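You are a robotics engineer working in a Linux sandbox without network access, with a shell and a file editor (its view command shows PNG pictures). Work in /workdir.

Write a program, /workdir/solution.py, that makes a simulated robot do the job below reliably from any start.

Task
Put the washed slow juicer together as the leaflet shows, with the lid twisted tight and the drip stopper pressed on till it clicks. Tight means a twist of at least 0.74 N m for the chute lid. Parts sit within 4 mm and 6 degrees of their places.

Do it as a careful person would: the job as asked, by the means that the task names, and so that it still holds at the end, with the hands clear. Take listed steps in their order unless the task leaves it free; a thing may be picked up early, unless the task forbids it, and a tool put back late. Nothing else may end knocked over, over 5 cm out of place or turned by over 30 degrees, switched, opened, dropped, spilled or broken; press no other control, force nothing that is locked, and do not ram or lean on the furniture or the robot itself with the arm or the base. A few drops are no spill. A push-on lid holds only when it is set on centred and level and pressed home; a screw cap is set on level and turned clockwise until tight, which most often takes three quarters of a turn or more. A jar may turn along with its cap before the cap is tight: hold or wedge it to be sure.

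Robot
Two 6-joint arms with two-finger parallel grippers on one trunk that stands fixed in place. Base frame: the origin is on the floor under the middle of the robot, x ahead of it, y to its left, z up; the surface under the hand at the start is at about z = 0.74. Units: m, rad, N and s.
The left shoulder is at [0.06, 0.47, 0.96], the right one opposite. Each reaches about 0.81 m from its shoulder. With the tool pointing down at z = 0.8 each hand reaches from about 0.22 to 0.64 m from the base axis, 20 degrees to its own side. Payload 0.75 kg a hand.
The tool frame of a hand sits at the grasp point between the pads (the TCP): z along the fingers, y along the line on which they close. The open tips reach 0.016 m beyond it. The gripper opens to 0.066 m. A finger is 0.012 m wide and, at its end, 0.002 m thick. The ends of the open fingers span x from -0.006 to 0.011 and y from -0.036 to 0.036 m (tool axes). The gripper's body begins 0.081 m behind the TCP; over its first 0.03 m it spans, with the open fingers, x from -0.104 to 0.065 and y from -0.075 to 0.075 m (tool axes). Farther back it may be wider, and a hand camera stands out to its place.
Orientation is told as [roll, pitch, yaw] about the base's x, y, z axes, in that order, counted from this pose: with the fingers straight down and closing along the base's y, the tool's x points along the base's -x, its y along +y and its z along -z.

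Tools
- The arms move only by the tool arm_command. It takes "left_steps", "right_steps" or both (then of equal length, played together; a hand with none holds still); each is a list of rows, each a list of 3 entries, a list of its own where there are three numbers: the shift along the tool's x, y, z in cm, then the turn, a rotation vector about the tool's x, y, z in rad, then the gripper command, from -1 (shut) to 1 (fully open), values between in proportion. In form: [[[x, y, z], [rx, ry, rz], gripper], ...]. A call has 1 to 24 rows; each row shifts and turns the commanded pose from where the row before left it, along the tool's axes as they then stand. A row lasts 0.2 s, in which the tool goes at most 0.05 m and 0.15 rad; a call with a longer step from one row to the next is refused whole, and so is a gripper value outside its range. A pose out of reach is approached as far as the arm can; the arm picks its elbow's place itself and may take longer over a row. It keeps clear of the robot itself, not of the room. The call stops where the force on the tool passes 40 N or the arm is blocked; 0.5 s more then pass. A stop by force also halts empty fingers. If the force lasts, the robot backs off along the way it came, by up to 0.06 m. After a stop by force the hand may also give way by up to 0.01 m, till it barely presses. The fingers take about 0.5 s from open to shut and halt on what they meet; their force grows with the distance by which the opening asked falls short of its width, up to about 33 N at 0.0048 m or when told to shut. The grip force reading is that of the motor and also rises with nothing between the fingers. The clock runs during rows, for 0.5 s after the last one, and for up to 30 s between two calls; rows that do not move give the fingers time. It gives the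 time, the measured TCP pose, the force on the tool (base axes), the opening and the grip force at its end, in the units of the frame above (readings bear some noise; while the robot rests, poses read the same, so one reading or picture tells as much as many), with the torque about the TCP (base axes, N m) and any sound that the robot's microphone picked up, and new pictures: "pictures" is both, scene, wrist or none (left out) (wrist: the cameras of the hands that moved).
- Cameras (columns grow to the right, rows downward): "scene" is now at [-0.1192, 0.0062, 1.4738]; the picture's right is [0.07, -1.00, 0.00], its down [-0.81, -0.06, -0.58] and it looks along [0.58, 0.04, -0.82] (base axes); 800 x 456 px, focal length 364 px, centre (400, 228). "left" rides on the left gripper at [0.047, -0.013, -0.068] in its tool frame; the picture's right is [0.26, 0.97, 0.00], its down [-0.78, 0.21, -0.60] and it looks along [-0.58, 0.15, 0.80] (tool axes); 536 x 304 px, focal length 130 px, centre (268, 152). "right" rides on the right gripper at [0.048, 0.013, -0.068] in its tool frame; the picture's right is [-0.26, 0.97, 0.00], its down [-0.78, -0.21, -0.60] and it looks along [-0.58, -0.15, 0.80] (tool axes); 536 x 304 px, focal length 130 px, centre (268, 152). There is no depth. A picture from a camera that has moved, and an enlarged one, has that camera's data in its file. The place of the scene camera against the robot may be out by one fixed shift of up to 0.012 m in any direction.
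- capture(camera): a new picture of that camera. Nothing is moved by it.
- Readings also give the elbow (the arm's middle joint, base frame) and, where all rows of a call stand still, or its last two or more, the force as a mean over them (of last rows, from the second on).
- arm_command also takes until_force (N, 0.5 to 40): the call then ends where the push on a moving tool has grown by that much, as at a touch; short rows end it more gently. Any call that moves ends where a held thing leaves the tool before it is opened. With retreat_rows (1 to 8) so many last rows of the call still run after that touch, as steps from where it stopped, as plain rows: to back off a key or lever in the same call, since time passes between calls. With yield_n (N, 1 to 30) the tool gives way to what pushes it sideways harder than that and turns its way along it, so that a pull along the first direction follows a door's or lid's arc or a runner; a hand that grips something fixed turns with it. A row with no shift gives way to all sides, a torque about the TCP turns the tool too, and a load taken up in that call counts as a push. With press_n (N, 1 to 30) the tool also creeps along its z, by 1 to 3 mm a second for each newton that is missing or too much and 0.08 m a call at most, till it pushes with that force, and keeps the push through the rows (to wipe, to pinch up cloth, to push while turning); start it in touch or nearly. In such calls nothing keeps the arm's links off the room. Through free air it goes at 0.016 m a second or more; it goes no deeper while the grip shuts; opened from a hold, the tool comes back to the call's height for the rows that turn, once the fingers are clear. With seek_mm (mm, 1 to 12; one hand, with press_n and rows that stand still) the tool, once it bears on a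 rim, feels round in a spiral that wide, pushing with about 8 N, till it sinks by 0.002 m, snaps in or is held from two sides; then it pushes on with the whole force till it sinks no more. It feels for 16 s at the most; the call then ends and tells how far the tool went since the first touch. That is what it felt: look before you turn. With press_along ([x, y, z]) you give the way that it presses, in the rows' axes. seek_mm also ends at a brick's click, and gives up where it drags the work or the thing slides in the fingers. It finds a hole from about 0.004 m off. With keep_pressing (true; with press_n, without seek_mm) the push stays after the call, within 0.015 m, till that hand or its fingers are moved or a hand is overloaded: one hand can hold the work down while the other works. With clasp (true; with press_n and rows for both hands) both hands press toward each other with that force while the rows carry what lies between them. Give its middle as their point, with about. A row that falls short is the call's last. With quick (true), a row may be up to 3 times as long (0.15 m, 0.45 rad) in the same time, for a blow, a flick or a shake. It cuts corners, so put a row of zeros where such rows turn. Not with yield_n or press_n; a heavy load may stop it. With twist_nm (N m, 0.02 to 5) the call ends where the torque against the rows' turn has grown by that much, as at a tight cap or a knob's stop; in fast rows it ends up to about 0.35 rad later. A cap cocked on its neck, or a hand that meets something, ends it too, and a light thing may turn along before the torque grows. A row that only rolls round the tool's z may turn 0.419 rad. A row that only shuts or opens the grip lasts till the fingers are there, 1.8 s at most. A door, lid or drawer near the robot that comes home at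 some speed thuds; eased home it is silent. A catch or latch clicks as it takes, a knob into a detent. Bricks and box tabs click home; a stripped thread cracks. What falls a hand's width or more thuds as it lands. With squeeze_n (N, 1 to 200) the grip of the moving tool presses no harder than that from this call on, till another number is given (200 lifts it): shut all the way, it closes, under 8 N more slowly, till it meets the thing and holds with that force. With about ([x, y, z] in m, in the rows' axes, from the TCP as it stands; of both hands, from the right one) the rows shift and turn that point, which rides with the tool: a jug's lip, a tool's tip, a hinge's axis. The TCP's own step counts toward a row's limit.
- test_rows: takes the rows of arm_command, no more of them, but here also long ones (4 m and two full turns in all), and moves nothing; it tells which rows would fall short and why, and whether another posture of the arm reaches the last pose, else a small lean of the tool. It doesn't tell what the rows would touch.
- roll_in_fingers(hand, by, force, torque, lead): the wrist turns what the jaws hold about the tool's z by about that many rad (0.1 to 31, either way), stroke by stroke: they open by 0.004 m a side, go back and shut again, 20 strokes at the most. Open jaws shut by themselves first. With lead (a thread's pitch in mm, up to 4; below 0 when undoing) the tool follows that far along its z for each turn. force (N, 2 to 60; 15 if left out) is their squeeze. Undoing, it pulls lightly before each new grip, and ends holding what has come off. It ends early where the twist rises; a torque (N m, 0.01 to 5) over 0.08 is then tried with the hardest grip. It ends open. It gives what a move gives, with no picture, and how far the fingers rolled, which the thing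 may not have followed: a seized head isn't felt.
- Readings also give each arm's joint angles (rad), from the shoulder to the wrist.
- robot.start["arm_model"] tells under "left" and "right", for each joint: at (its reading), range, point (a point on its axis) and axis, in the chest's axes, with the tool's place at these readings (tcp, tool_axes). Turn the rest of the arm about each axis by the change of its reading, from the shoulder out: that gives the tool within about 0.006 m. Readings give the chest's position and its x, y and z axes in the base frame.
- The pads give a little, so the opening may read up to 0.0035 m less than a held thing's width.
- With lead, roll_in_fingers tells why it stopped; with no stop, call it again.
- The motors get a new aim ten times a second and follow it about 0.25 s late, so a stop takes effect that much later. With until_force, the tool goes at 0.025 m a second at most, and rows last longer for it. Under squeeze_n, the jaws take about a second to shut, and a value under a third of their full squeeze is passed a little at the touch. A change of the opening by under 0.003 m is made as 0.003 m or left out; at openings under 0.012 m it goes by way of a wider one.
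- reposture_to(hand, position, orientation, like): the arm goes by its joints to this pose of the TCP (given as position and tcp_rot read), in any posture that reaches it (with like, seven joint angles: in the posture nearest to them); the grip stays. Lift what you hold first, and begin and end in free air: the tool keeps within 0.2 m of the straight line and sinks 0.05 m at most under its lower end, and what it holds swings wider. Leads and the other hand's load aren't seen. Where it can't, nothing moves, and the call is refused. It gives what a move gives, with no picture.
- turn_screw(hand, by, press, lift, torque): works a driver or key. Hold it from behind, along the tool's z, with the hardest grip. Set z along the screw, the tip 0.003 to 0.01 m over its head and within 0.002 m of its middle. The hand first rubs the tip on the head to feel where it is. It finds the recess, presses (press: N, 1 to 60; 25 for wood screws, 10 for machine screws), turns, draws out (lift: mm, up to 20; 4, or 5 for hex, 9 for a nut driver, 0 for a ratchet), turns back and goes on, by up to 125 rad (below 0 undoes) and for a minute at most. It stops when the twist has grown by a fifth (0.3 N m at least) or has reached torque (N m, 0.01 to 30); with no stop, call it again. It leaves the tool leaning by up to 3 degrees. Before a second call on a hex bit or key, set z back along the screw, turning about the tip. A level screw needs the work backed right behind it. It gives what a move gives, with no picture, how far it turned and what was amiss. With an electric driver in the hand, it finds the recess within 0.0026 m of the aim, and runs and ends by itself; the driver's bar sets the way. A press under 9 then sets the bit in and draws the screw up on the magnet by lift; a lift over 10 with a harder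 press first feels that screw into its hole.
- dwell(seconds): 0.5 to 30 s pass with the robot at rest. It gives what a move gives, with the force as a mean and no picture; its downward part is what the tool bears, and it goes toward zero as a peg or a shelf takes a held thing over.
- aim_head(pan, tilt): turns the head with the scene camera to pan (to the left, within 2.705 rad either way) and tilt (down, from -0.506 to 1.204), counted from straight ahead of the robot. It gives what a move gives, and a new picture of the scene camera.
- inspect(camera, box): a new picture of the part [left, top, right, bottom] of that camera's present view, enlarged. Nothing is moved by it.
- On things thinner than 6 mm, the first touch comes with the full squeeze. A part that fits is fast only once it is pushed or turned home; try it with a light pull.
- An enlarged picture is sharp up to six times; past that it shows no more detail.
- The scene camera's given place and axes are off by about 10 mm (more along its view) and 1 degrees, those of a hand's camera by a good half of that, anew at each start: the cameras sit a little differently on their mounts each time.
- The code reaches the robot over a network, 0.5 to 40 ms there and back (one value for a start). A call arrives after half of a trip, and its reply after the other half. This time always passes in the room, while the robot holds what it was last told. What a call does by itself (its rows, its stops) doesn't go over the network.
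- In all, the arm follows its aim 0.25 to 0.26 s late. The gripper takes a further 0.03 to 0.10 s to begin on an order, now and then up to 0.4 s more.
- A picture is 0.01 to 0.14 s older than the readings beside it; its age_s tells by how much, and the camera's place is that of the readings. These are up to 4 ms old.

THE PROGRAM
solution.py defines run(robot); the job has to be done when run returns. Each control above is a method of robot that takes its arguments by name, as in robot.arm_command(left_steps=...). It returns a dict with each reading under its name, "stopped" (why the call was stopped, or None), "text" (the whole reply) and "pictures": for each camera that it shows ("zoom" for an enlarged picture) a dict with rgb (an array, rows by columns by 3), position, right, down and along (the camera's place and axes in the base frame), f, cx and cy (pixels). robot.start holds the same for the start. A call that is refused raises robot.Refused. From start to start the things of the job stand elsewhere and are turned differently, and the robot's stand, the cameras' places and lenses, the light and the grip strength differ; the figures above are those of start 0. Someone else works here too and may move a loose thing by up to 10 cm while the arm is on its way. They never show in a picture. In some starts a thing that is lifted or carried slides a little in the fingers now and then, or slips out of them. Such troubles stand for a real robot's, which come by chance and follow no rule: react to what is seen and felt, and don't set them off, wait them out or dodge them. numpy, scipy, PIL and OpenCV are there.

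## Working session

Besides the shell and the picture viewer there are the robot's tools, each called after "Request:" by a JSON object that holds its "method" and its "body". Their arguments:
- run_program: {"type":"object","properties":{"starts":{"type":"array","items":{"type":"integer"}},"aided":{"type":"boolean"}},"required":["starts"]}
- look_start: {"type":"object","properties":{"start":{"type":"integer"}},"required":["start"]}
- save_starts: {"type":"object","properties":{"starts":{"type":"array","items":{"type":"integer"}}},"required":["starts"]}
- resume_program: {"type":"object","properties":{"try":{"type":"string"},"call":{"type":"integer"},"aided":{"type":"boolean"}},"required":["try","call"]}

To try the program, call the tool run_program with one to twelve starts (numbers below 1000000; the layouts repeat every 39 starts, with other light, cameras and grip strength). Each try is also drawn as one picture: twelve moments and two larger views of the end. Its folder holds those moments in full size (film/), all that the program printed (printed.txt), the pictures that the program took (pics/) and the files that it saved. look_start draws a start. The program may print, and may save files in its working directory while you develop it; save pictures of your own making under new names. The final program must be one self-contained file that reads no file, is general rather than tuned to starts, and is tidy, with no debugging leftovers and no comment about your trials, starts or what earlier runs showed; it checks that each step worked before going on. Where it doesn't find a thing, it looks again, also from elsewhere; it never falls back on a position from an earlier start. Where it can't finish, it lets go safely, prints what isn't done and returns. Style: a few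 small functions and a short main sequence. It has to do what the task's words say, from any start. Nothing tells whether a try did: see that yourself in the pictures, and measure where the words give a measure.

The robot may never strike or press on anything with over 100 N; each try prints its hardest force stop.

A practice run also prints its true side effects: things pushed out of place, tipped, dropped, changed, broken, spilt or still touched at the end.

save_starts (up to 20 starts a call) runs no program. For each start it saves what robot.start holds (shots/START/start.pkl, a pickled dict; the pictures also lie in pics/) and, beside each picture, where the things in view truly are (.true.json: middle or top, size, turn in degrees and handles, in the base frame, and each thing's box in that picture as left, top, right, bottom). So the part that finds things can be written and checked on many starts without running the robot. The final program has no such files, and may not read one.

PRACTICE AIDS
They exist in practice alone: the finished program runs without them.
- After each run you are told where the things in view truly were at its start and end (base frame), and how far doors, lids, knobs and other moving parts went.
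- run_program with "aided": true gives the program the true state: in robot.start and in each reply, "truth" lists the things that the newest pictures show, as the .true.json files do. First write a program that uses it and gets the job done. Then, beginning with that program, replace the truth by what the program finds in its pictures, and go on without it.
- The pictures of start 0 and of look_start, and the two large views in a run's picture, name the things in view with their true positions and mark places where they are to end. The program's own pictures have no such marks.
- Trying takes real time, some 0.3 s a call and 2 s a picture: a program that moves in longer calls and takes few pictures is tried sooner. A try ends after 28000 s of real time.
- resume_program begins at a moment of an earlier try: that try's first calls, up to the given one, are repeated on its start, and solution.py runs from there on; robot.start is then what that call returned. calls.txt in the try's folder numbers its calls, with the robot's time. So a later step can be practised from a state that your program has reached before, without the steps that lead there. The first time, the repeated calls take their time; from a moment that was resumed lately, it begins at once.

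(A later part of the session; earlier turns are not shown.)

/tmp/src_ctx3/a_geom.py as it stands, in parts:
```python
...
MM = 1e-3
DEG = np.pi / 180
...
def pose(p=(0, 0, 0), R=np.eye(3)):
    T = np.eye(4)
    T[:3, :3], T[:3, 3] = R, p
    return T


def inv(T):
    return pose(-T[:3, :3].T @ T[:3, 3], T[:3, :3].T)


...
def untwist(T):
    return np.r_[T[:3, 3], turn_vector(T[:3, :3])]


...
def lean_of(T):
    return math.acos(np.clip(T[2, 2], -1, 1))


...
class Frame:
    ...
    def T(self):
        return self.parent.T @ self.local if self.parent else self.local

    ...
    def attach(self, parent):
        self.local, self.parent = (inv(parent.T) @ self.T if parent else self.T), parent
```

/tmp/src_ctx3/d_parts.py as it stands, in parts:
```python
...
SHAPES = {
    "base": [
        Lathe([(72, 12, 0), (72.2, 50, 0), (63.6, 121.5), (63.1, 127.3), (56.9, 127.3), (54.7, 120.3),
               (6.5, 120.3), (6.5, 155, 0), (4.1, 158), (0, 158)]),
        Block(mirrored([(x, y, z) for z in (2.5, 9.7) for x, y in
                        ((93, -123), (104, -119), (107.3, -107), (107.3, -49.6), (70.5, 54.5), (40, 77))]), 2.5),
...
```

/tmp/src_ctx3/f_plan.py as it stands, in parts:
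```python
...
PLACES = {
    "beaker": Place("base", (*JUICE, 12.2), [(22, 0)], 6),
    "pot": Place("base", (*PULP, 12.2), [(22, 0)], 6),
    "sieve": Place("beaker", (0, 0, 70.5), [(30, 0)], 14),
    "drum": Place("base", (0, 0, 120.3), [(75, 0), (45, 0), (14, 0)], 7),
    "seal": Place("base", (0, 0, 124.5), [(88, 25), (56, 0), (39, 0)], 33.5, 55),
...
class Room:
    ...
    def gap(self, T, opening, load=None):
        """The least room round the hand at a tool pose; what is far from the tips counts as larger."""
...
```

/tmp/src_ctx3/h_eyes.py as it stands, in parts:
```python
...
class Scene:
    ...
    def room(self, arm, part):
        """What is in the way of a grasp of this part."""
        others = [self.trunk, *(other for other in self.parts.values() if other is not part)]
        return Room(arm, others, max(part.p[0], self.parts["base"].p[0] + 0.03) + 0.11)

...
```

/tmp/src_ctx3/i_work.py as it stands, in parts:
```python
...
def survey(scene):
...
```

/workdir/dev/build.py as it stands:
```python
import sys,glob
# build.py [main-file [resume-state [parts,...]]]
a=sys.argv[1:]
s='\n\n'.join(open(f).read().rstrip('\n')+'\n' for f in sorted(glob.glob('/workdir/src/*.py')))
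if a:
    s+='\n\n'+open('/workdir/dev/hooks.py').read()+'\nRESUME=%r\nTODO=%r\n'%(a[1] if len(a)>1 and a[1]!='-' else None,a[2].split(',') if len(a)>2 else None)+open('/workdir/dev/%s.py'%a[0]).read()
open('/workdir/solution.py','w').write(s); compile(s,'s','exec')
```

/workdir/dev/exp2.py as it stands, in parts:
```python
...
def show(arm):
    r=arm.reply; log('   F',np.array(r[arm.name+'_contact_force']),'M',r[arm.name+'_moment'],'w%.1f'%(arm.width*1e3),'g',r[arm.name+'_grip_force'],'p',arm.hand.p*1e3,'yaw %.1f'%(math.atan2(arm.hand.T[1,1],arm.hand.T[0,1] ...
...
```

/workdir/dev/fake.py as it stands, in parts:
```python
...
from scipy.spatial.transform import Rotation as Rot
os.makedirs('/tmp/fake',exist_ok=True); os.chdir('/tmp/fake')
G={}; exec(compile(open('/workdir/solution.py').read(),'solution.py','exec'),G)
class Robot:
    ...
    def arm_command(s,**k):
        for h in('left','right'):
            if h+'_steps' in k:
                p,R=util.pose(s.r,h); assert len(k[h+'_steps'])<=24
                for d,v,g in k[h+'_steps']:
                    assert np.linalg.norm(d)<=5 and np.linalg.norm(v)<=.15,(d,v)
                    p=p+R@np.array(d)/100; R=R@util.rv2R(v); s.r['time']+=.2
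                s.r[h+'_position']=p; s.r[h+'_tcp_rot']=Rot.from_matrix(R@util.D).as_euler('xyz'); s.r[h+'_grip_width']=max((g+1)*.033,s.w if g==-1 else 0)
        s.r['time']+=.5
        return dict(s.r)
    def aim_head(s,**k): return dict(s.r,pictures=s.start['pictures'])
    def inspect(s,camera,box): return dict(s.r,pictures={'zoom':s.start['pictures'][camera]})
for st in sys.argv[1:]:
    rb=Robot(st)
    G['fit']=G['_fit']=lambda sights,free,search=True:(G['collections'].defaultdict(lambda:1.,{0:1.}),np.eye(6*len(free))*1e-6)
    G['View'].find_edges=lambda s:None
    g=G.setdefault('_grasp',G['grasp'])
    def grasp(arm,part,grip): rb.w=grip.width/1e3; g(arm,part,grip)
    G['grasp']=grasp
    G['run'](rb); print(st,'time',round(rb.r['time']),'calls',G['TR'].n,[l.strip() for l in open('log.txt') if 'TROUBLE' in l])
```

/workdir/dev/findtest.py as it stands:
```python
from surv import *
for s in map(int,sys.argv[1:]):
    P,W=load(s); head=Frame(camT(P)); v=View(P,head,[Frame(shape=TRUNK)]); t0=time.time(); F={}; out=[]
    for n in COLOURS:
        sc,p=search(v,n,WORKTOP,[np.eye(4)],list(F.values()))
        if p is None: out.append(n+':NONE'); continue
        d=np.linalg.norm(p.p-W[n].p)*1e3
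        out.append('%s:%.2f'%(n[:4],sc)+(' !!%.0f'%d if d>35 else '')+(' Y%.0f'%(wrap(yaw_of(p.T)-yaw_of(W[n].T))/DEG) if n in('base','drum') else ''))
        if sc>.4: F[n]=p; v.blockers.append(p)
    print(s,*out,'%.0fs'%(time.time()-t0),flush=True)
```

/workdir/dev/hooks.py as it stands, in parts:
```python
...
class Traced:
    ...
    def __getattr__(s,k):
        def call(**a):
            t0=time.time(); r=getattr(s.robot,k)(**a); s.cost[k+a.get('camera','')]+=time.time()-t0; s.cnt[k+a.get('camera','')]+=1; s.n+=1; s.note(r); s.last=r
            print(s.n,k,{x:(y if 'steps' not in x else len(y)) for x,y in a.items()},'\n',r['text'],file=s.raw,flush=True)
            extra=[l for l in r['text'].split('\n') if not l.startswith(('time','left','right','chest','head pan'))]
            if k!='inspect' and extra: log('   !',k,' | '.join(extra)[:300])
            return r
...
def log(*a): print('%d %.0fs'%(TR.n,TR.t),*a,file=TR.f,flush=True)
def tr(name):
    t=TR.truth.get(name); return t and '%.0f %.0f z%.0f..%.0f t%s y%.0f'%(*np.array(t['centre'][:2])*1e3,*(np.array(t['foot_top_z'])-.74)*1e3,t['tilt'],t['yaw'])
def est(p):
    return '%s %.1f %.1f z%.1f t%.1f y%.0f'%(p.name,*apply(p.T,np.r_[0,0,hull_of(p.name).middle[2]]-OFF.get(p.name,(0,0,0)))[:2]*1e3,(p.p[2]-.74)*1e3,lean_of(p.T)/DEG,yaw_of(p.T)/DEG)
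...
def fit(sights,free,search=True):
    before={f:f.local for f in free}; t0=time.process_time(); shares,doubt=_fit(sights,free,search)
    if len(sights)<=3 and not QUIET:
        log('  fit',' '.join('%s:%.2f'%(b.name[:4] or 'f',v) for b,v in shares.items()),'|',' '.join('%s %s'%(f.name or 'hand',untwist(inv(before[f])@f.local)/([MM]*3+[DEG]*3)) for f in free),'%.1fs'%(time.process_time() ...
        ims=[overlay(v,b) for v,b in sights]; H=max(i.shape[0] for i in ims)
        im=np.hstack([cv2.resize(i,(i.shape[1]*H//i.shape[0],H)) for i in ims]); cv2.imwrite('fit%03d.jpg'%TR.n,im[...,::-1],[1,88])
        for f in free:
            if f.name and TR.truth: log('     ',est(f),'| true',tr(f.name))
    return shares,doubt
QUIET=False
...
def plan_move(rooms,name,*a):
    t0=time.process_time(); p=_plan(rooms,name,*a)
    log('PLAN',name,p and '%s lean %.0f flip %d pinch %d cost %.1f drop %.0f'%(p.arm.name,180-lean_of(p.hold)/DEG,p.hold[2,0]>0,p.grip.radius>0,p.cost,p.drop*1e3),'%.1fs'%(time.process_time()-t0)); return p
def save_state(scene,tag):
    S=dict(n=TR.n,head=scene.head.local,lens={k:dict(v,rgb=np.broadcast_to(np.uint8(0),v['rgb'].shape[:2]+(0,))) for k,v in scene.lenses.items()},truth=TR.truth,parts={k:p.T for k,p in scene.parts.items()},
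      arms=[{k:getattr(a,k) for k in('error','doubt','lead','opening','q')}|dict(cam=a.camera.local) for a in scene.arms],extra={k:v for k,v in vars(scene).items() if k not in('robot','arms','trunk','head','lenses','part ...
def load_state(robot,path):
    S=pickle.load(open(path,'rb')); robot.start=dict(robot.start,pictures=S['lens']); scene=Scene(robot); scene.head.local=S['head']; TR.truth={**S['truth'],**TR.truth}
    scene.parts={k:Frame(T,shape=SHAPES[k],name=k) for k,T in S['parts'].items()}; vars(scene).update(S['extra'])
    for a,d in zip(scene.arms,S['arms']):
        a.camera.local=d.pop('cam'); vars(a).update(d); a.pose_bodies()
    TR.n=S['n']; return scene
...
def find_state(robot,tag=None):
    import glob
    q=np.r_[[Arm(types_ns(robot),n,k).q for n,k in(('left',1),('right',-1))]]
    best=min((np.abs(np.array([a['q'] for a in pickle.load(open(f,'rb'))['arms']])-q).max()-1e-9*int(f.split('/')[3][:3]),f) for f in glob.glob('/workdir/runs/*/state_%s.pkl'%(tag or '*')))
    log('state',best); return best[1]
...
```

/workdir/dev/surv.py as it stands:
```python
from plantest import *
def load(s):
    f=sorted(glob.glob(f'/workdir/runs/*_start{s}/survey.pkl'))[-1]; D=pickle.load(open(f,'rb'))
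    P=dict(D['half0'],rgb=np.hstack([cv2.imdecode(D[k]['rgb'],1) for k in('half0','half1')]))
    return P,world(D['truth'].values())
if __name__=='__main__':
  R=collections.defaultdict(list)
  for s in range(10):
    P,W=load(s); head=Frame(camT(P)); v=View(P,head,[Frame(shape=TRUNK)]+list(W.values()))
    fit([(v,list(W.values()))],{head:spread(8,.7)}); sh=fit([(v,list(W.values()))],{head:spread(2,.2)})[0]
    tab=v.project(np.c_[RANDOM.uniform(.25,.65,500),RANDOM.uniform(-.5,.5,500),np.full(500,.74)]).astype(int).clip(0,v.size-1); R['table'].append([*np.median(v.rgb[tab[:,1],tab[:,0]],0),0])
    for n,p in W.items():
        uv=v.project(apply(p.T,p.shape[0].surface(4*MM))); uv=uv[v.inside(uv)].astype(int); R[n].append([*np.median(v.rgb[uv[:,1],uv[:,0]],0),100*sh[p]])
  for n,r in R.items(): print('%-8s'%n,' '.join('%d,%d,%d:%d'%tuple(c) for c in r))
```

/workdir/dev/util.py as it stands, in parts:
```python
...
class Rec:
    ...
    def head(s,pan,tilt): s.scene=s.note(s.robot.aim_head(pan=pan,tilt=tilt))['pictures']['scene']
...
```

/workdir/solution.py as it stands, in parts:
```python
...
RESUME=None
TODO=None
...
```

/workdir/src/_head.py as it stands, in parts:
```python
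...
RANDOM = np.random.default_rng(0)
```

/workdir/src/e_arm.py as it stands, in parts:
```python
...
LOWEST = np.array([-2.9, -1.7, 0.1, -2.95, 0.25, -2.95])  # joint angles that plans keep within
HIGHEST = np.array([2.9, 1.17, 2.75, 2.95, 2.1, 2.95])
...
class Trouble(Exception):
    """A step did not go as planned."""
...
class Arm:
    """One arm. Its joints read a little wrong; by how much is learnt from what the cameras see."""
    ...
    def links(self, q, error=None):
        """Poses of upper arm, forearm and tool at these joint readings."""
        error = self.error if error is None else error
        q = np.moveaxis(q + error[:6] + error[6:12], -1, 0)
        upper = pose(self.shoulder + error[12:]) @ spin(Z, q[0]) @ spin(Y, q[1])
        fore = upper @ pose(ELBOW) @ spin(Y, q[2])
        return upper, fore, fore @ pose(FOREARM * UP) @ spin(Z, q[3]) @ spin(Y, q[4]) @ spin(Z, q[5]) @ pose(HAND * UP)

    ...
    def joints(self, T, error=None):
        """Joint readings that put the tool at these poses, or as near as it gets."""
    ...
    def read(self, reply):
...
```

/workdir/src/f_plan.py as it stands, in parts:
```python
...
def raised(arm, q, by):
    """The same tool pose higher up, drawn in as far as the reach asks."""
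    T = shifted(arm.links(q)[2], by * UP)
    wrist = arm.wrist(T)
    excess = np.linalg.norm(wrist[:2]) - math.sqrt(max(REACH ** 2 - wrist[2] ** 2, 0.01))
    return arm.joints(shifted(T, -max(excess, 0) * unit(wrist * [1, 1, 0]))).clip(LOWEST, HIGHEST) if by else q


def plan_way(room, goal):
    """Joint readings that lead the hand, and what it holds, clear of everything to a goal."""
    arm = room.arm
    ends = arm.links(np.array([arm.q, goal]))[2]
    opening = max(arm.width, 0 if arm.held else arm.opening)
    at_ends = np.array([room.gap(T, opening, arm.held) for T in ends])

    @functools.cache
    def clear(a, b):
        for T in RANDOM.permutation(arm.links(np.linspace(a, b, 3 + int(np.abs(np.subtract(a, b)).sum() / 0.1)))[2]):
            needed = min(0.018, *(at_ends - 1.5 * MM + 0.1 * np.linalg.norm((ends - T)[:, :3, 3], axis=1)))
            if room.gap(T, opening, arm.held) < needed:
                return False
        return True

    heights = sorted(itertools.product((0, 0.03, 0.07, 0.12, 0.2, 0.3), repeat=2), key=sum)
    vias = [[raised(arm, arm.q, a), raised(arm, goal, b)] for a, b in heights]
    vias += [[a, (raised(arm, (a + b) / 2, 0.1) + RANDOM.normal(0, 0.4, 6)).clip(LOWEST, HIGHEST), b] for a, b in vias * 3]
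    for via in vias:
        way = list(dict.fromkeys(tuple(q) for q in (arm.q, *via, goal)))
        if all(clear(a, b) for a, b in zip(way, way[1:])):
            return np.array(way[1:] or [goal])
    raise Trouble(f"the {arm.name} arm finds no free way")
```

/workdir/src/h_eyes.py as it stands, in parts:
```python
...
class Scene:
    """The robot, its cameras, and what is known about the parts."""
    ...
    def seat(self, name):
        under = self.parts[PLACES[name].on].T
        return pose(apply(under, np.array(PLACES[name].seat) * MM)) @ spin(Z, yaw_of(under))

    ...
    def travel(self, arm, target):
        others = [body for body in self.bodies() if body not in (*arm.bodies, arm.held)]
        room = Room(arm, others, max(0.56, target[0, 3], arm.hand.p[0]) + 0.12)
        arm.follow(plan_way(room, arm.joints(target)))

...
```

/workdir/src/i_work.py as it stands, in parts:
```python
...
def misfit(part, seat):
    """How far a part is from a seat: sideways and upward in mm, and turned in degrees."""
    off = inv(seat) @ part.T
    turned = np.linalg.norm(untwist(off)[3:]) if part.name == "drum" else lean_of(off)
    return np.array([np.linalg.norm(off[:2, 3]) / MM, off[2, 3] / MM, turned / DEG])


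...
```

```bash
cd /workdir && python3 - <<'E'
s=open('dev/hooks.py').read()
s=s.replace("180-lean_of(p.hold)/DEG,p.hold[2,0]>0,p.grip.radius>0,p.cost,p.drop*1e3)","180-lean_of(p.hold.pose)/DEG,p.hold.pose[2,0]>0,p.hold.grip.radius>0,p.cost,p.drop)")
s=s.replace("parts={k:p.T for k,p in scene.parts.items()},","parts={k:p.T for k,p in scene.parts.items()},parents={k:p.parent.name for k,p in scene.parts.items() if p.parent},")
s=s.replace(",extra={k:v for k,v in vars(scene).items() if k not in('robot','arms','trunk','head','lenses','parts')})",")")
s=s.replace("; vars(scene).update(S['extra'])","\n    for k,v in S.get('parents',{}).items(): scene.parts[k].attach(scene.parts[v])")
s=s.replace("    if len(sights)<=3 and not QUIET:","    if len(sights)<=3 and not QUIET and sights[0][0].size[0]<1000 and search:")
s=s.replace("cv2.imwrite('fit%03d.jpg'%TR.n,im[...,::-1],[1,88])","cv2.imwrite('fit%03d.jpg'%TR.n,im[...,::-1],[1,85])")
s+='''
def _trace(owner,name,show=lambda a,r:''):
    f=globals()[name] if owner is None else getattr(owner,name)
    def g(*a,**k):
        t0=time.process_time()
        try: r=f(*a,**k)
        except Exception as e:
            if not getattr(e,'logged',0): e.logged=1; log('TROUBLE in',name,type(e).__name__,e)
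            raise
        log('-',name,show(a,r),'%.1fs'%(time.process_time()-t0)); return r
    globals().__setitem__(name,g) if owner is None else setattr(owner,name,g)
_trace(Scene,'find',lambda a,r:'%s %s %s | true %s'%(a[2],r,r and est(a[0].parts[a[2]]),tr(a[2])))
_trace(Scene,'lose',lambda a,r:a[1].name)
_trace(None,'plan_touch',lambda a,r:'%s lean %.0f cost %.1f'%(r.arm.name,180-lean_of(r.hold.pose)/DEG,r.cost))
_trace(None,'line_up',lambda a,r:'%s %s misfit %s'%(a[1].arm.held.name,a[3:],misfit(a[1].arm.held,a[2])))
_trace(None,'grasp',lambda a,r:'w%.1f g%s'%(a[0].width*1e3,a[0].reply[a[0].name+'_grip_force']))
_trace(None,'take_stock',lambda a,r:'%s misfit %s | true %s | base %s true %s'%(a[1],misfit(a[0].parts[a[1]],a[0].seat(a[1])),tr(a[1]),est(a[0].parts['base']),tr('base')))
_trace(None,'turn_lid',lambda a,r:str(r))
for _n in 'pick_up set_down put_aside press press_stopper tap_seal twist_lid look_around clear_hands plan_part'.split(): _trace(None,_n)
def _bear(self,q,n,f=Arm.bear_down):
    f(self,q,n); log('  bear',n,'F',np.array(self.reply[self.name+'_contact_force']),'M',self.reply[self.name+'_moment'],'dz %.1f'%(1e3*(self.hand.p[2]-self.links(q)[2][2,3])))
Arm.bear_down=_bear
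'''
open('dev/hooks.py','w').write(s)
E
cat > dev/main_log.py <<'E'
_run,_fit_part,_survey,_cal,_Scene=run,fit_part,survey,Scene.calibrate_head,Scene
def fit_part(scene,name):
    if TODO and name not in TODO or name in SKIP: return
    save_state(scene,name); _fit_part(scene,name); log('DONE',name,misfit(scene.parts[name],scene.seat(name)),'| true',tr(name))
def cal(scene):
    global QUIET
    log('found',list(scene.parts)); h=scene.head.local; _cal(scene); QUIET=False; log('head',untwist(inv(h)@scene.head.local)/([MM]*3+[DEG]*3))
    for p in scene.parts.values(): log(est(p),'| true',tr(p.name))
Scene.calibrate_head=cal
SKIP=[]
def run(robot):
    global TR,QUIET,Scene,survey
    TR=robot=Traced(robot); QUIET=not RESUME
    try:
        if RESUME:
            path=find_state(robot,RESUME); scene=load_state(robot,path); Scene=lambda r:scene; survey=lambda s:None
            SKIP.extend(list(PLACES)[:list(PLACES).index(RESUME)])
        _run(robot)
        if robot.start.get('truth'): robot.inspect(camera='scene',box=[250,80,560,257]); log('END',' | '.join(n+' '+str(tr(n)) for n in SHAPES))
        log('cpu %.0f'%time.process_time())
    except Exception:
        log(traceback.format_exc()); print(traceback.format_exc()[-600:])
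E
python3 - <<'E'
s=open('/workdir/dev/fake.py').read()
a=s.index("    G['fit']=")
s=s[:a]+'''    G['fit']=G['_fit']=lambda sights,free,search=True:(G['collections'].defaultdict(lambda:1.,{0:1.}),np.eye(6*len(free))*1e-6)
    G['View'].find_edges=lambda s:None
    G['has_gone']=lambda v,p:False
    def fa(scene):
        for n in G['SHAPES']: scene.parts[n]=G['Frame'](G['true_pose'](n),shape=G['SHAPES'][n],name=n)
    G['Scene'].find_all=fa
    g=G.setdefault('_grasp',G['grasp'])
    def grasp(arm,part): rb.w=arm.hold.grip.width/1e3; g(arm,part)
    G['grasp']=grasp
    G['run'](rb); print(st,'time',round(rb.r['time']),'calls',G['TR'].n,[l.strip() for l in open('log.txt') if 'TROUBLE' in l])
'''
s=s.replace("        s.r['time']+=.5\n","""        s.r['time']+=.5
        s.r['text']='heard: snap' if k.get('press_n',0)>15 else ''
        s.r['stopped']=None
        if 'twist_nm' in k:
            s.tw=getattr(s,'tw',0)+1; s.r['stopped']='twist' if s.tw>2 else None
""")
open('/workdir/dev/fake.py','w').write(s)
E
export OMP_NUM_THREADS=1 OPENBLAS_NUM_THREADS=1; python3 dev/build.py main_log && python3 dev/fake.py 16 0
```

```text
Stopped: neither hand gets there. Not done: seal, stopper, cage, basket, auger, lid, hopper, pusher.
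16 time 300 calls 475 ['221 152s TROUBLE in set_down Trouble the left arm finds no free way', '456 300s TROUBLE in plan_touch Trouble neither hand gets there', '459 300s TROUBLE in plan_touch Trouble neither hand gets there', '462 300s TROUBLE in plan_touch Trouble neither hand gets there', '465 300s TROUBLE in plan_touch Trouble neither hand gets there', '468 300s TROUBLE in plan_touch Trouble neither hand gets there', '471 300s TROUBLE in plan_touch Trouble neither hand gets there', '474 300s TROUBLE in plan_touch Trouble neither hand gets there']
Stopped: no grasp takes the basket to its place. Not done: basket, auger, lid, hopper, pusher.
0 time 733 calls 1185 ['170 104s TROUBLE in set_down Trouble the right arm finds no free way', '578 352s TROUBLE in set_down Trouble the seal does not go down onto its seat', '1166 733s TROUBLE in plan_part Trouble no grasp takes the basket to its place', '1169 733s TROUBLE in plan_part Trouble no grasp takes the basket to its place', '1172 733s TROUBLE in plan_part Trouble no grasp takes the basket to its place', '1175 733s TROUBLE in plan_part Trouble no grasp takes the basket to its place', '1178 733s TROUBLE in plan_part Trouble no grasp takes the basket to its place', '1181 733s TROUBLE in plan_part Trouble no grasp takes the basket to its place', '1184 733s TROUBLE in plan_part Trouble no grasp takes the basket to its place']
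```

```bash
cd /workdir && grep -B8 "no free way" /tmp/fake/log.txt | cut -c1-170; grep -B12 "does not go" /tmp/fake/log.txt | cut -c1-170; grep -A3 "PLAN basket" /tmp/fake/log.txt | head -8| cut -c1-170; grep "take_stock basket" /tmp/fake/log.txt | head -3 | cut -c1-100
```

```text
165 101s    ! arm_command 
166 102s    ! arm_command 
166 102s   trim r x4 miss [-2.1  0.2 -3.5] 1.0deg F [ 0.8  0.6 -0.2] Mz 0.02 w66.0
167 103s    ! arm_command 
167 103s - grasp w58.0 g0.1 0.0s
168 104s    ! arm_command 
168 104s   glide r x1 miss [-5.8  1.  -7.5] 1.4deg F [ 0.8  0.6 -0.2] Mz 0.02 w58.0
170 104s - pick_up  0.2s
170 104s TROUBLE in set_down Trouble the right arm finds no free way
566 346s   trim l x4 miss [-0.7 -0.8 -5.6] 1.3deg F [-0.6 -0.5  0.1] Mz -0.01 w27.0
569 347s    ! arm_command 
570 348s    ! arm_command 
571 348s    ! arm_command 
572 349s    ! arm_command 
572 349s   trim l x4 miss [ 0.1 -0.1 -5.6] 0.9deg F [-0.6 -0.5  0.1] Mz -0.01 w27.0
575 350s    ! arm_command 
576 350s    ! arm_command 
577 351s    ! arm_command 
578 352s    ! arm_command 
578 352s   trim l x4 miss [ 0.  -0.1 -5.6] 0.8deg F [-0.6 -0.5  0.1] Mz -0.01 w27.0
578 352s - line_up seal (36, 0, 0.8) misfit [ 0.3 41.6  0.7] 0.2s
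578 352s TROUBLE in set_down Trouble the seal does not go down onto its seat
1111 694s PLAN basket left lean 28 flip 0 pinch 1 cost 9.0 drop 18 3.6s
1111 694s - plan_part  3.6s
1112 697s    ! arm_command 
1115 699s    ! arm_command 
--
1166 733s PLAN basket None 7.1s
1166 733s PLAN basket None 1.6s
1166 733s PLAN basket None 1.9s
1111 694s - take_stock basket misfit [ 460.4 -121.9    0. ] | true 315 440 z0..68 t0 y-11 | base bas
1166 733s - take_stock basket misfit [ 2.  -8.2  0.8] | true 315 440 z0..68 t0 y-11 | base base 466.
1169 733s - take_stock basket misfit [ 2.  -8.2  0.8] | true 315 440 z0..68 t0 y-11 | base base 466.
```

```bash
cd /workdir && python3 - <<'E'
s=open('/workdir/dev/fake.py').read()
s=s.replace("p,R=util.pose(s.r,h); assert len(k[h+'_steps'])<=24","""A=s.A.setdefault(h,G['Arm'](s,h,1 if h=='left' else -1)); p,R=s.cmd.get(h) or util.pose(s.r,h); assert len(k[h+'_steps'])<=24""")
s=s.replace("s.r['time']+=.2\n","s.r['time']+=.2\n                    aim=A.joints(G['pose'](p,R)); A.q=A.q.clip(aim-G['SLACK'],aim+G['SLACK'])\n                s.cmd[h]=p,R; T=A.links(A.q)[2]; p,R=T[:3,3],T[:3,:3]\n")
s=s.replace("s.w=0\n","s.w=0; s.A={}; s.cmd={}\n")
s=s.replace("s.r['stopped']='twist' if s.tw>2 else None","s.r['stopped']='twist' if s.tw>2 else None\n        if s.r['stopped']: s.cmd={}")
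open('/workdir/dev/fake.py','w').write(s)
s=open('/workdir/dev/hooks.py').read()
s=s.replace("if not l.startswith(('time'","if l and not l.startswith(('time'")
open('/workdir/dev/hooks.py','w').write(s)
E
sed -i "s#/tmp/fake'#/tmp/fake'+sys.argv[1]#g" dev/fake.py
export OMP_NUM_THREADS=1 OPENBLAS_NUM_THREADS=1; python3 dev/build.py main_log && (python3 dev/fake.py 16 11 | cut -c1-600 & python3 dev/fake.py 0 18 | cut -c1-600; wait)
```

```text
The juicer is put together.
16 time 431 calls 504 ['131 101s TROUBLE in set_down Trouble the left arm finds no free way']
The juicer is put together.
11 time 411 calls 478 []
The juicer is put together.
0 time 374 calls 458 []
Stopped: the left arm finds no free way. Not done: lid, hopper, pusher.
18 time 366 calls 475 ['67 46s TROUBLE in set_down Trouble the left arm finds no free way', '94 70s TROUBLE in set_down Trouble the left arm finds no free way', '121 92s TROUBLE in set_down Trouble the left arm finds no free way']
```

```bash
cd /workdir && cat > /tmp/dbg.py <<'E'
import sys,re
src=open('/workdir/dev/fake.py').read()
src=src.replace("for st in sys.argv[1:]:","""
pw=G['plan_way']
def plan_way(room,goal):
    try: return pw(room,goal)
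    except G['Trouble']:
        a=room.arm; P=a.links(np.linspace(a.q,goal,12))[2]
        print(a.held and a.held.name,'q',a.q.round(2).tolist(),'goal',goal.round(2).tolist(),'p',P[0][:3,3].round(2).tolist(),P[-1][:3,3].round(2).tolist())
        for by in (0,.1,.3):
            way=[a.q,G['raised'](a,a.q,by),G['raised'](a,goal,by),goal]
            print(by,[[round(1e3*room.gap(T,a.width,a.held)) for T in a.links(np.linspace(u,v,9))[2]] for u,v in zip(way,way[1:])])
        raise
G['plan_way']=plan_way
for st in sys.argv[1:]:""")
exec(src)
E
export OMP_NUM_THREADS=1 OPENBLAS_NUM_THREADS=1; (python3 /tmp/dbg.py 16 | cut -c1-250 > /tmp/p1.txt & python3 /tmp/dbg.py 18 | cut -c1-250; wait; cat /tmp/p1.txt)
```

```text
beaker q [-0.94, 1.06, 0.73, 0.07, 0.55, -0.09] goal [-0.9, 0.48, 1.9, 1.34, 0.56, -1.92] p [0.49, -0.11, 0.85] [0.45, 0.14, 0.84]
0 [[10, 10, 10, 10, 10, 10, 10, 10, 10], [10, 0, -2, -14, -27, -19, -24, -15, 12], [12, 12, 12, 12, 12, 12, 12, 12, 12]]
0.1 [[10, 20, 20, 20, 20, 20, 20, 20, 20], [20, 20, 20, 11, 8, 9, 10, 10, 20], [20, 17, 15, 13, 11, 10, 9, 10, 12]]
0.3 [[10, 20, 20, 20, 20, 20, 20, 20, 20], [20, 20, 20, 20, 20, 20, 20, 20, 20], [20, 20, 20, 20, 20, 20, -7, -2, 12]]
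beaker q [-1.11, 0.9, 0.96, -0.04, 0.69, 0.07] goal [-0.85, 0.47, 1.78, 0.78, 0.57, -1.35] p [0.36, -0.13, 0.85] [0.45, 0.14, 0.84]
0 [[20, 20, 20, 20, 20, 20, 20, 20, 20], [20, 20, 15, -8, -27, -19, -6, -4, 11], [11, 11, 11, 11, 11, 11, 11, 11, 11]]
0.1 [[20, 20, 20, 20, 20, 20, 20, 20, 20], [20, 20, 20, 20, 20, 16, 9, 9, 20], [20, 16, 14, 12, 11, 9, 9, 9, 11]]
0.3 [[20, 20, 20, 20, 20, 20, 20, 20, 20], [20, 20, 20, 20, 20, 20, 20, 20, 20], [20, 20, 20, 20, 20, 20, -7, -2, 11]]
None q [0.4, -0.42, 1.85, 0.0, 1.71, 0.0] goal [-0.78, 0.68, 0.79, 0.24, 1.3, -0.6] p [0.27, 0.56, 1.1] [0.52, 0.08, 1.0]
0 [[20, 20, 20, 20, 20, 20, 20, 20, 20], [20, 20, 20, 20, 20, 20, 20, 20, -4], [-4, -4, -4, -4, -4, -4, -4, -4, -4]]
0.1 [[20, 20, 20, 20, 20, 20, 20, 20, 20], [20, 20, 20, 20, 20, 20, 20, 20, 20], [20, 20, 20, 20, 20, 18, 6, -2, -4]]
0.3 [[20, 20, 20, 20, 20, 20, 20, 20, 20], [20, 20, 20, 20, 20, 20, 20, 20, 20], [20, 20, 20, 20, 20, 20, 20, 20, -4]]
The juicer is put together.
18 time 420 calls 512 ['67 46s TROUBLE in set_down Trouble the left arm finds no free way', '94 70s TROUBLE in set_down Trouble the left arm finds no free way']
drum q [-0.26, 0.53, 1.71, -0.95, 0.54, 1.57] goal [-0.68, 0.78, 0.7, -0.37, 1.06, 0.7] p [0.56, 0.25, 0.85] [0.54, 0.0, 1.01]
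0 [[-3, -3, -3, -3, -3, -3, -3, -3, -3], [-3, -15, -22, -25, -23, -19, -11, -5, 9], [9, 9, 9, 9, 9, 9, 9, 9, 9]]
0.1 [[-3, -5, -5, -6, -6, -6, -5, -4, -3], [-3, -12, -16, -15, -11, -3, 8, 20, 20], [20, 20, 20, 20, 20, 18, 15, 12, 9]]
0.3 [[-3, -16, -24, -29, -29, -27, -22, -14, -3], [-3, 15, 20, 20, 20, 20, 20, 20, 20], [20, 20, 20, 20, 20, 20, 20, 20, 9]]
None q [0.4, -0.42, 1.85, -0.0, 1.71, 0.0] goal [-0.86, 0.72, 0.94, 0.67, 0.84, -0.94] p [0.27, 0.56, 1.1] [0.56, 0.03, 0.99]
0 [[20, 20, 20, 20, 20, 20, 20, 20, 20], [20, 20, 20, 20, 20, 20, 20, 20, -1], [-1, -1, -1, -1, -1, -1, -1, -1, -1]]
0.1 [[20, 20, 20, 20, 20, 20, 20, 20, 20], [20, 20, 20, 20, 20, 20, 20, 20, 20], [20, 20, 20, 20, 18, 8, -1, -1, -1]]
0.3 [[20, 20, 20, 20, 20, 20, 20, 20, 20], [20, 20, 20, 20, 20, 20, 20, 20, 20], [20, 20, 20, 20, 20, 20, 20, 13, -1]]
None q [0.4, -0.38, 1.63, -0.0, 1.89, 0.0] goal [-0.86, 0.72, 0.94, 0.67, 0.84, -0.94] p [0.27, 0.56, 1.16] [0.56, 0.03, 0.99]
0 [[20, 20, 20, 20, 20, 20, 20, 20, 20], [20, 20, 20, 20, 20, 20, 20, 20, 9], [9, 9, 9, 9, 9, 9, 9, 9, 9]]
0.1 [[20, 20, 20, 20, 20, 20, 20, 20, 20], [20, 20, 20, 20, 20, 20, 20, 20, 20], [20, 20, 20, 20, 18, 12, 9, 8, 9]]
0.3 [[20, 20, 20, 20, 20, 20, 20, 20, 20], [20, 20, 20, 20, 20, 20, 20, 20, 20], [20, 20, 20, 20, 20, 20, 20, 14, 9]]
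None q [0.4, -0.42, 1.85, -0.0, 1.71, 0.0] goal [-0.86, 0.72, 0.94, 0.67, 0.84, -0.94] p [0.27, 0.56, 1.1] [0.56, 0.03, 0.99]
0 [[20, 20, 20, 20, 20, 20, 20, 20, 20], [20, 20, 20, 20, 20, 20, 20, 20, 9], [9, 9, 9, 9, 9, 9, 9, 9, 9]]
0.1 [[20, 20, 20, 20, 20, 20, 20, 20, 20], [20, 20, 20, 20, 20, 20, 20, 20, 20], [20, 20, 20, 20, 18, 12, 9, 8, 9]]
0.3 [[20, 20, 20, 20, 20, 20, 20, 20, 20], [20, 20, 20, 20, 20, 20, 20, 20, 20], [20, 20, 20, 20, 20, 20, 20, 14, 9]]
None q [0.4, -0.38, 1.63, -0.0, 1.89, 0.0] goal [-0.86, 0.72, 0.94, 0.67, 0.84, -0.94] p [0.27, 0.56, 1.15] [0.56, 0.03, 0.99]
0 [[20, 20, 20, 20, 20, 20, 20, 20, 20], [20, 20, 20, 20, 20, 20, 20, 20, 9], [9, 9, 9, 9, 9, 9, 9, 9, 9]]
0.1 [[20, 20, 20, 20, 20, 20, 20, 20, 20], [20, 20, 20, 20, 20, 20, 20, 20, 20], [20, 20, 20, 20, 18, 12, 9, 8, 9]]
0.3 [[20, 20, 20, 20, 20, 20, 20, 20, 20], [20, 20, 20, 20, 20, 20, 20, 20, 20], [20, 20, 20, 20, 20, 20, 20, 14, 9]]
The juicer is put together.
16 time 431 calls 504 ['131 101s TROUBLE in set_down Trouble the left arm finds no free way']
```

```bash
cd /workdir && python3 - <<'E'
s=open('src/f_plan.py').read()
a=s.index('def plan_way')
s=s[:a]+'''def plan_way(room, goal):
    """Joint readings that lead the hand, and what it holds, clear of everything to a goal."""
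    arm = room.arm
    ends = arm.links(np.array([arm.q, goal]))[2]
    opening = max(arm.width, 0 if arm.held else arm.opening)
    at_ends = np.array([room.gap(T, opening, arm.held) for T in ends])

    @functools.cache
    def clear(a, b, care):
        for T in RANDOM.permutation(arm.links(np.linspace(a, b, 3 + int(np.abs(np.subtract(a, b)).sum() / 0.1)))[2]):
            away = np.linalg.norm((ends - T)[:, :3, 3], axis=1)
            if room.gap(T, opening, arm.held) < min(0.018 * care, *(at_ends - 1.5 * MM / care + 0.1 * care * away)):
                return False
        return True

    up, down = ([raised(arm, q, by) for by in (0, 0.03, 0.07, 0.12, 0.2, 0.3)] for q in (arm.q, goal))
    ways = [(up[:a + 1], down[b::-1]) for a, b in sorted(itertools.product(range(6), repeat=2), key=sum)]
    detours = [(a + [(raised(arm, (a[-1] + b[0]) / 2, 0.1) + RANDOM.normal(0, 0.4, 6)).clip(LOWEST, HIGHEST)], b)
               for a, b in ways * 2]
    for care, tries in ((1, ways), (0.5, ways), (0.5, detours), (0.25, ways + detours)):
        for a, b in tries:
            way = [tuple(q) for q in a + b]
            if all(clear(a, b, care) for a, b in zip(way, way[1:])):
                return np.array(way[1:])
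    raise Trouble(f"the {arm.name} arm finds no free way")
'''
open('src/f_plan.py','w').write(s)
s=open('src/h_eyes.py').read()
s=s.replace("max(0.56, target[0, 3], arm.hand.p[0]) + 0.12)","max(0.56, target[0, 3], arm.hand.p[0], (arm.held or arm.hand).p[0]) + 0.12)")
open('src/h_eyes.py','w').write(s)
E
export OMP_NUM_THREADS=1 OPENBLAS_NUM_THREADS=1; python3 dev/build.py main_log && (python3 dev/fake.py 16 1 2 3 4 5 6 7 8 9 | grep -v "is put" | cut -c1-300 > /tmp/p1.txt & python3 dev/fake.py 18 10 11 12 13 14 15 17 19 | grep -v "is put"| cut -c1-300; wait; cat /tmp/p1.txt)
```

```text
18 time 378 calls 454 []
10 time 385 calls 451 []
11 time 382 calls 448 []
12 time 365 calls 450 []
13 time 376 calls 453 []
14 time 363 calls 448 []
15 time 374 calls 452 []
17 time 360 calls 449 []
19 time 389 calls 450 []
16 time 388 calls 449 []
1 time 371 calls 447 []
2 time 375 calls 452 []
3 time 368 calls 451 []
4 time 373 calls 452 []
5 time 375 calls 454 []
6 time 364 calls 446 []
7 time 372 calls 452 []
8 time 370 calls 451 []
9 time 380 calls 450 []
```

```bash
cd /workdir && python3 dev/build.py main_log && cp -r src /tmp/src_017
```

```text
(no output)
```

Request:
{"method": "run_program", "body": {"starts": [0,1,3,7,8,16], "aided": true}}

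```text
start 0: the program ran to its end; ended at 645 s after 672 calls; force stops 0; side effects: none; picture: runs/017_start0/film.png
truly, at the start (base frame, m): juicer motor base middle [0.466, 0.007, 0.831], turned -78.0 degrees; juice beaker middle [0.324, -0.361, 0.782], turned -112.0 degrees; pulp pot middle [0.418, -0.272, 0.782], turned -81.0 degrees; froth sieve middle [0.295, -0.214, 0.753], turned 96.0 degrees; juicer drum middle [0.489, 0.238, 0.78], turned -90.0 degrees; shaft seal middle [0.268, 0.168, 0.745], turned -39.0 degrees; wiper cage middle [0.455, 0.417, 0.773], turned -9.0 degrees; strainer basket middle [0.315, 0.44, 0.774], turned -11.0 degrees; juicer auger middle [0.591, -0.358, 0.778], turned 65.0 degrees; fruit hopper middle [0.454, -0.445, 0.763], turned -109.0 degrees; fruit pusher middle [0.286, 0.017, 0.786], turned 72.0 degrees; drip stopper middle [0.232, 0.099, 0.749], turned -14.0 degrees; chute lid middle [0.579, -0.225, 0.777], turned -93.0 degrees
truly, at the end (base frame, m): juicer motor base middle [0.466, 0.007, 0.831], turned -78.0 degrees; juice beaker middle [0.391, 0.063, 0.795], turned 179.0 degrees; pulp pot middle [0.419, -0.075, 0.795], turned -50.0 degrees; froth sieve middle [0.332, -0.184, 0.753], turned 64.0 degrees; juicer drum middle [0.489, 0.238, 0.78], turned -90.0 degrees; shaft seal middle [0.268, 0.168, 0.745], turned -39.0 degrees; wiper cage middle [0.455, 0.417, 0.773], turned -9.0 degrees; strainer basket middle [0.315, 0.44, 0.774], turned -11.0 degrees; juicer auger middle [0.591, -0.358, 0.778], turned 65.0 degrees; fruit hopper middle [0.454, -0.445, 0.763], turned -109.0 degrees; fruit pusher middle [0.286, 0.017, 0.786], turned 72.0 degrees; drip stopper middle [0.232, 0.099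, 0.749], turned -14.0 degrees; chute lid middle [0.579, -0.225, 0.777], turned -93.0 degrees
Stopped: the sieve does not go down onto its seat. Not done: sieve, drum, seal, stopper, cage, basket, auger, lid, hopper, pusher.

start 1: the program ran to its end; ended at 391 s after 285 calls; force stops 0; side effects: none; picture: runs/017_start1/film.png
truly, at the start (base frame, m): juicer motor base middle [0.482, -0.029, 0.831], turned -91.0 degrees; juice beaker middle [0.273, -0.187, 0.782], turned -79.0 degrees; pulp pot middle [0.242, -0.422, 0.782], turned -19.0 degrees; froth sieve middle [0.38, -0.241, 0.753], turned -28.0 degrees; juicer drum middle [0.495, 0.232, 0.78], turned -87.0 degrees; shaft seal middle [0.292, 0.245, 0.745], turned -19.0 degrees; wiper cage middle [0.495, 0.437, 0.773], turned 143.0 degrees; strainer basket middle [0.312, 0.344, 0.774], turned 179.0 degrees; juicer auger middle [0.547, -0.489, 0.778], turned -145.0 degrees; fruit hopper middle [0.384, -0.526, 0.763], turned -167.0 degrees; fruit pusher middle [0.269, -0.339, 0.786], turned 10.0 degrees; drip stopper middle [0.275, 0.143, 0.749], turned -127.0 degrees; chute lid middle [0.662, -0.238, 0.777], turned -78.0 degrees
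truly, at the end (base frame, m): juicer motor base middle [0.482, -0.029, 0.831], turned -91.0 degrees; juice beaker middle [0.421, 0.042, 0.794], turned -28.0 degrees; pulp pot middle [0.419, -0.097, 0.795], turned 167.0 degrees; froth sieve middle [0.422, 0.04, 0.836], turned 3.0 degrees; juicer drum middle [0.498, -0.031, 0.9], turned -91.0 degrees; shaft seal middle [0.486, -0.003, 0.871], turned -127.0 degrees; wiper cage middle [0.495, 0.437, 0.773], turned 143.0 degrees; strainer basket middle [0.312, 0.344, 0.774], turned 179.0 degrees; juicer auger middle [0.547, -0.489, 0.778], turned -145.0 degrees; fruit hopper middle [0.384, -0.526, 0.763], turned -167.0 degrees; fruit pusher middle [0.269, -0.339, 0.786], turned 10.0 degrees; drip stopper middle [0.275, 0.143, 0.749], turned -127.0 degrees; chute lid middle [0.662, -0.238, 0.777], turned -78.0 degrees
Stopped: no grasp takes the seal to its place. Not done: seal, stopper, cage, basket, auger, lid, hopper, pusher.

start 3: the program ran to its end; ended at 717 s after 580 calls; force stops 0; side effects: none; picture: runs/017_start3/film.png
truly, at the start (base frame, m): juicer motor base middle [0.467, 0.038, 0.831], turned -94.0 degrees; juice beaker middle [0.657, -0.285, 0.782], turned -21.0 degrees; pulp pot middle [0.358, -0.167, 0.782], turned 154.0 degrees; froth sieve middle [0.269, -0.011, 0.753], turned 176.0 degrees; juicer drum middle [0.457, 0.302, 0.78], turned -88.0 degrees; shaft seal middle [0.293, 0.335, 0.745], turned 17.0 degrees; wiper cage middle [0.454, 0.467, 0.773], turned -78.0 degrees; strainer basket middle [0.281, 0.492, 0.774], turned 142.0 degrees; juicer auger middle [0.495, -0.305, 0.778], turned -90.0 degrees; fruit hopper middle [0.377, -0.332, 0.763], turned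 17.0 degrees; fruit pusher middle [0.246, -0.325, 0.786], turned -42.0 degrees; drip stopper middle [0.226, 0.318, 0.749], turned -163.0 degrees; chute lid middle [0.49, -0.16, 0.777], turned -90.0 degrees
truly, at the end (base frame, m): juicer motor base middle [0.467, 0.038, 0.831], turned -94.0 degrees; juice beaker middle [0.409, 0.112, 0.794], turned 13.0 degrees; pulp pot middle [0.4, -0.029, 0.794], turned 156.0 degrees; froth sieve middle [0.409, 0.112, 0.836], turned -158.0 degrees; juicer drum middle [0.482, 0.037, 0.9], turned -95.0 degrees; shaft seal middle [0.492, 0.038, 0.871], turned -70.0 degrees; wiper cage middle [0.492, 0.037, 0.899], turned -77.0 degrees; strainer basket middle [0.492, 0.037, 0.9], turned 29.0 degrees; juicer auger middle [0.492, 0.037, 0.914], turned 7.0 degrees; fruit hopper middle [0.493, 0.038, 1.014], turned 136.0 degrees; fruit pusher middle [0.493, 0.037, 1.002], turned -122.0 degrees; drip stopper middle [0.422, 0.103, 0.895], turned -61.0 degrees; chute lid middle [0.492, 0.038, 0.965], turned 146.0 degrees
The juicer is put together.

start 7: the program ran to its end; ended at 514 s after 419 calls; force stops 0; side effects: jc stopper on the floor; picture: runs/017_start7/film.png
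truly, at the start (base frame, m): juicer motor base middle [0.459, 0.018, 0.831], turned -105.0 degrees; juice beaker middle [0.533, -0.2, 0.782], turned -75.0 degrees; pulp pot middle [0.234, -0.345, 0.782], turned -59.0 degrees; froth sieve middle [0.27, 0.047, 0.753], turned 37.0 degrees; juicer drum middle [0.49, 0.269, 0.78], turned -95.0 degrees; shaft seal middle [0.333, 0.215, 0.745], turned 74.0 degrees; wiper cage middle [0.482, 0.465, 0.773], turned 86.0 degrees; strainer basket middle [0.32, 0.397, 0.774], turned -89.0 degrees; juicer auger middle [0.618, -0.349, 0.778], turned 128.0 degrees; fruit hopper middle [0.357, -0.477, 0.763], turned -172.0 degrees; fruit pusher middle [0.254, -0.22, 0.786], turned -82.0 degrees; drip stopper middle [0.384, 0.518, 0.749], turned 28.0 degrees; chute lid middle [0.373, -0.305, 0.777], turned -87.0 degrees; leaflet middle [0.722, 0.286, 0.873], turned -95.0 degrees
truly, at the end (base frame, m): juicer motor base middle [0.457, 0.022, 0.831], turned -103.0 degrees; juice beaker middle [0.413, 0.104, 0.794], turned -157.0 degrees; pulp pot middle [0.38, -0.032, 0.795], turned 83.0 degrees; froth sieve middle [0.412, 0.104, 0.836], turned 52.0 degrees; juicer drum middle [0.471, 0.016, 0.9], turned -102.0 degrees; shaft seal middle [0.482, 0.016, 0.871], turned 26.0 degrees; wiper cage middle [0.482, 0.465, 0.773], turned 86.0 degrees; strainer basket middle [0.32, 0.397, 0.774], turned -89.0 degrees; juicer auger middle [0.618, -0.349, 0.778], turned 128.0 degrees; fruit hopper middle [0.357, -0.477, 0.763], turned -172.0 degrees; fruit pusher middle [0.254, -0.22, 0.786], turned -82.0 degrees; drip stopper middle [0.252, 0.648, 0.009], turned -146.0 degrees; chute lid middle [0.373, -0.305, 0.777], turned -87.0 degrees
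Stopped: the stopper is not where it was. Not done: stopper, cage, basket, auger, lid, hopper, pusher.

start 8: the program ran to its end; ended at 757 s after 667 calls; force stops 0; side effects: none; picture: runs/017_start8/film.png
truly, at the start (base frame, m): juicer motor base middle [0.494, 0.023, 0.831], turned -90.0 degrees; juice beaker middle [0.49, -0.186, 0.782], turned -123.0 degrees; pulp pot middle [0.402, -0.146, 0.782], turned 176.0 degrees; froth sieve middle [0.299, -0.047, 0.753], turned -86.0 degrees; juicer drum middle [0.429, 0.285, 0.78], turned -92.0 degrees; shaft seal middle [0.296, 0.297, 0.745], turned -135.0 degrees; wiper cage middle [0.512, 0.501, 0.773], turned -89.0 degrees; strainer basket middle [0.365, 0.459, 0.774], turned 131.0 degrees; juicer auger middle [0.236, -0.32, 0.778], turned -23.0 degrees; fruit hopper middle [0.396, -0.321, 0.763], turned -85.0 degrees; fruit pusher middle [0.216, -0.222, 0.786], turned 104.0 degrees; drip stopper middle [0.259, 0.121, 0.749], turned -50.0 degrees; chute lid middle [0.653, -0.201, 0.777], turned 151.0 degrees
truly, at the end (base frame, m): juicer motor base middle [0.494, 0.023, 0.831], turned -90.0 degrees; juice beaker middle [0.431, 0.093, 0.794], turned 148.0 degrees; pulp pot middle [0.432, -0.047, 0.794], turned 180.0 degrees; froth sieve middle [0.432, 0.093, 0.836], turned -57.0 degrees; juicer drum middle [0.509, 0.022, 0.9], turned -91.0 degrees; shaft seal middle [0.519, 0.023, 0.871], turned -65.0 degrees; wiper cage middle [0.519, 0.024, 0.899], turned -89.0 degrees; strainer basket middle [0.519, 0.024, 0.9], turned 33.0 degrees; fruit hopper middle [0.519, 0.025, 1.014], turned 49.0 degrees; fruit pusher middle [0.52, 0.025, 1.002], turned 2.0 degrees; drip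 stopper middle [0.445, 0.085, 0.895], turned -8.0 degrees; chute lid middle [0.518, 0.024, 0.965], turned 101.0 degrees
The juicer is put together.

start 16: the program ran to its end; ended at 550 s after 464 calls; force stops 0; side effects: none; picture: runs/017_start16/film.png
truly, at the start (base frame, m): juicer motor base middle [0.571, 0.019, 0.831], turned -85.0 degrees; juice beaker middle [0.433, -0.261, 0.782], turned -104.0 degrees; pulp pot middle [0.343, -0.37, 0.782], turned 83.0 degrees; froth sieve middle [0.385, -0.175, 0.753], turned -102.0 degrees; juicer drum middle [0.597, 0.271, 0.78], turned -73.0 degrees; shaft seal middle [0.398, -0.048, 0.745], turned 179.0 degrees; wiper cage middle [0.555, 0.481, 0.773], turned -105.0 degrees; strainer basket middle [0.404, 0.421, 0.774], turned 164.0 degrees; juicer auger middle [0.608, -0.454, 0.778], turned -50.0 degrees; fruit hopper middle [0.479, -0.405, 0.763], turned -91.0 degrees; fruit pusher middle [0.338, -0.288, 0.786], turned 116.0 degrees; drip stopper middle [0.397, 0.091, 0.749], turned 59.0 degrees; chute lid middle [0.614, -0.252, 0.777], turned -112.0 degrees
truly, at the end (base frame, m): juicer motor base middle [0.571, 0.019, 0.831], turned -85.0 degrees; juice beaker middle [0.503, 0.085, 0.794], turned 48.0 degrees; pulp pot middle [0.515, -0.057, 0.795], turned 59.0 degrees; froth sieve middle [0.503, 0.085, 0.836], turned -174.0 degrees; juicer drum middle [0.586, 0.018, 0.9], turned -85.0 degrees; shaft seal middle [0.592, 0.022, 0.895], turned 161.0 degrees; wiper cage middle [0.555, 0.481, 0.773], turned -105.0 degrees; strainer basket middle [0.404, 0.421, 0.774], turned 164.0 degrees; juicer auger middle [0.608, -0.454, 0.778], turned -50.0 degrees; fruit hopper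 middle [0.479, -0.405, 0.763], turned -91.0 degrees; fruit pusher middle [0.338, -0.288, 0.786], turned 116.0 degrees; drip stopper middle [0.397, 0.091, 0.749], turned 59.0 degrees; chute lid middle [0.614, -0.252, 0.777], turned -112.0 degrees
Stopped: neither hand gets there. Not done: seal, stopper, cage, basket, auger, lid, hopper, pusher.
```

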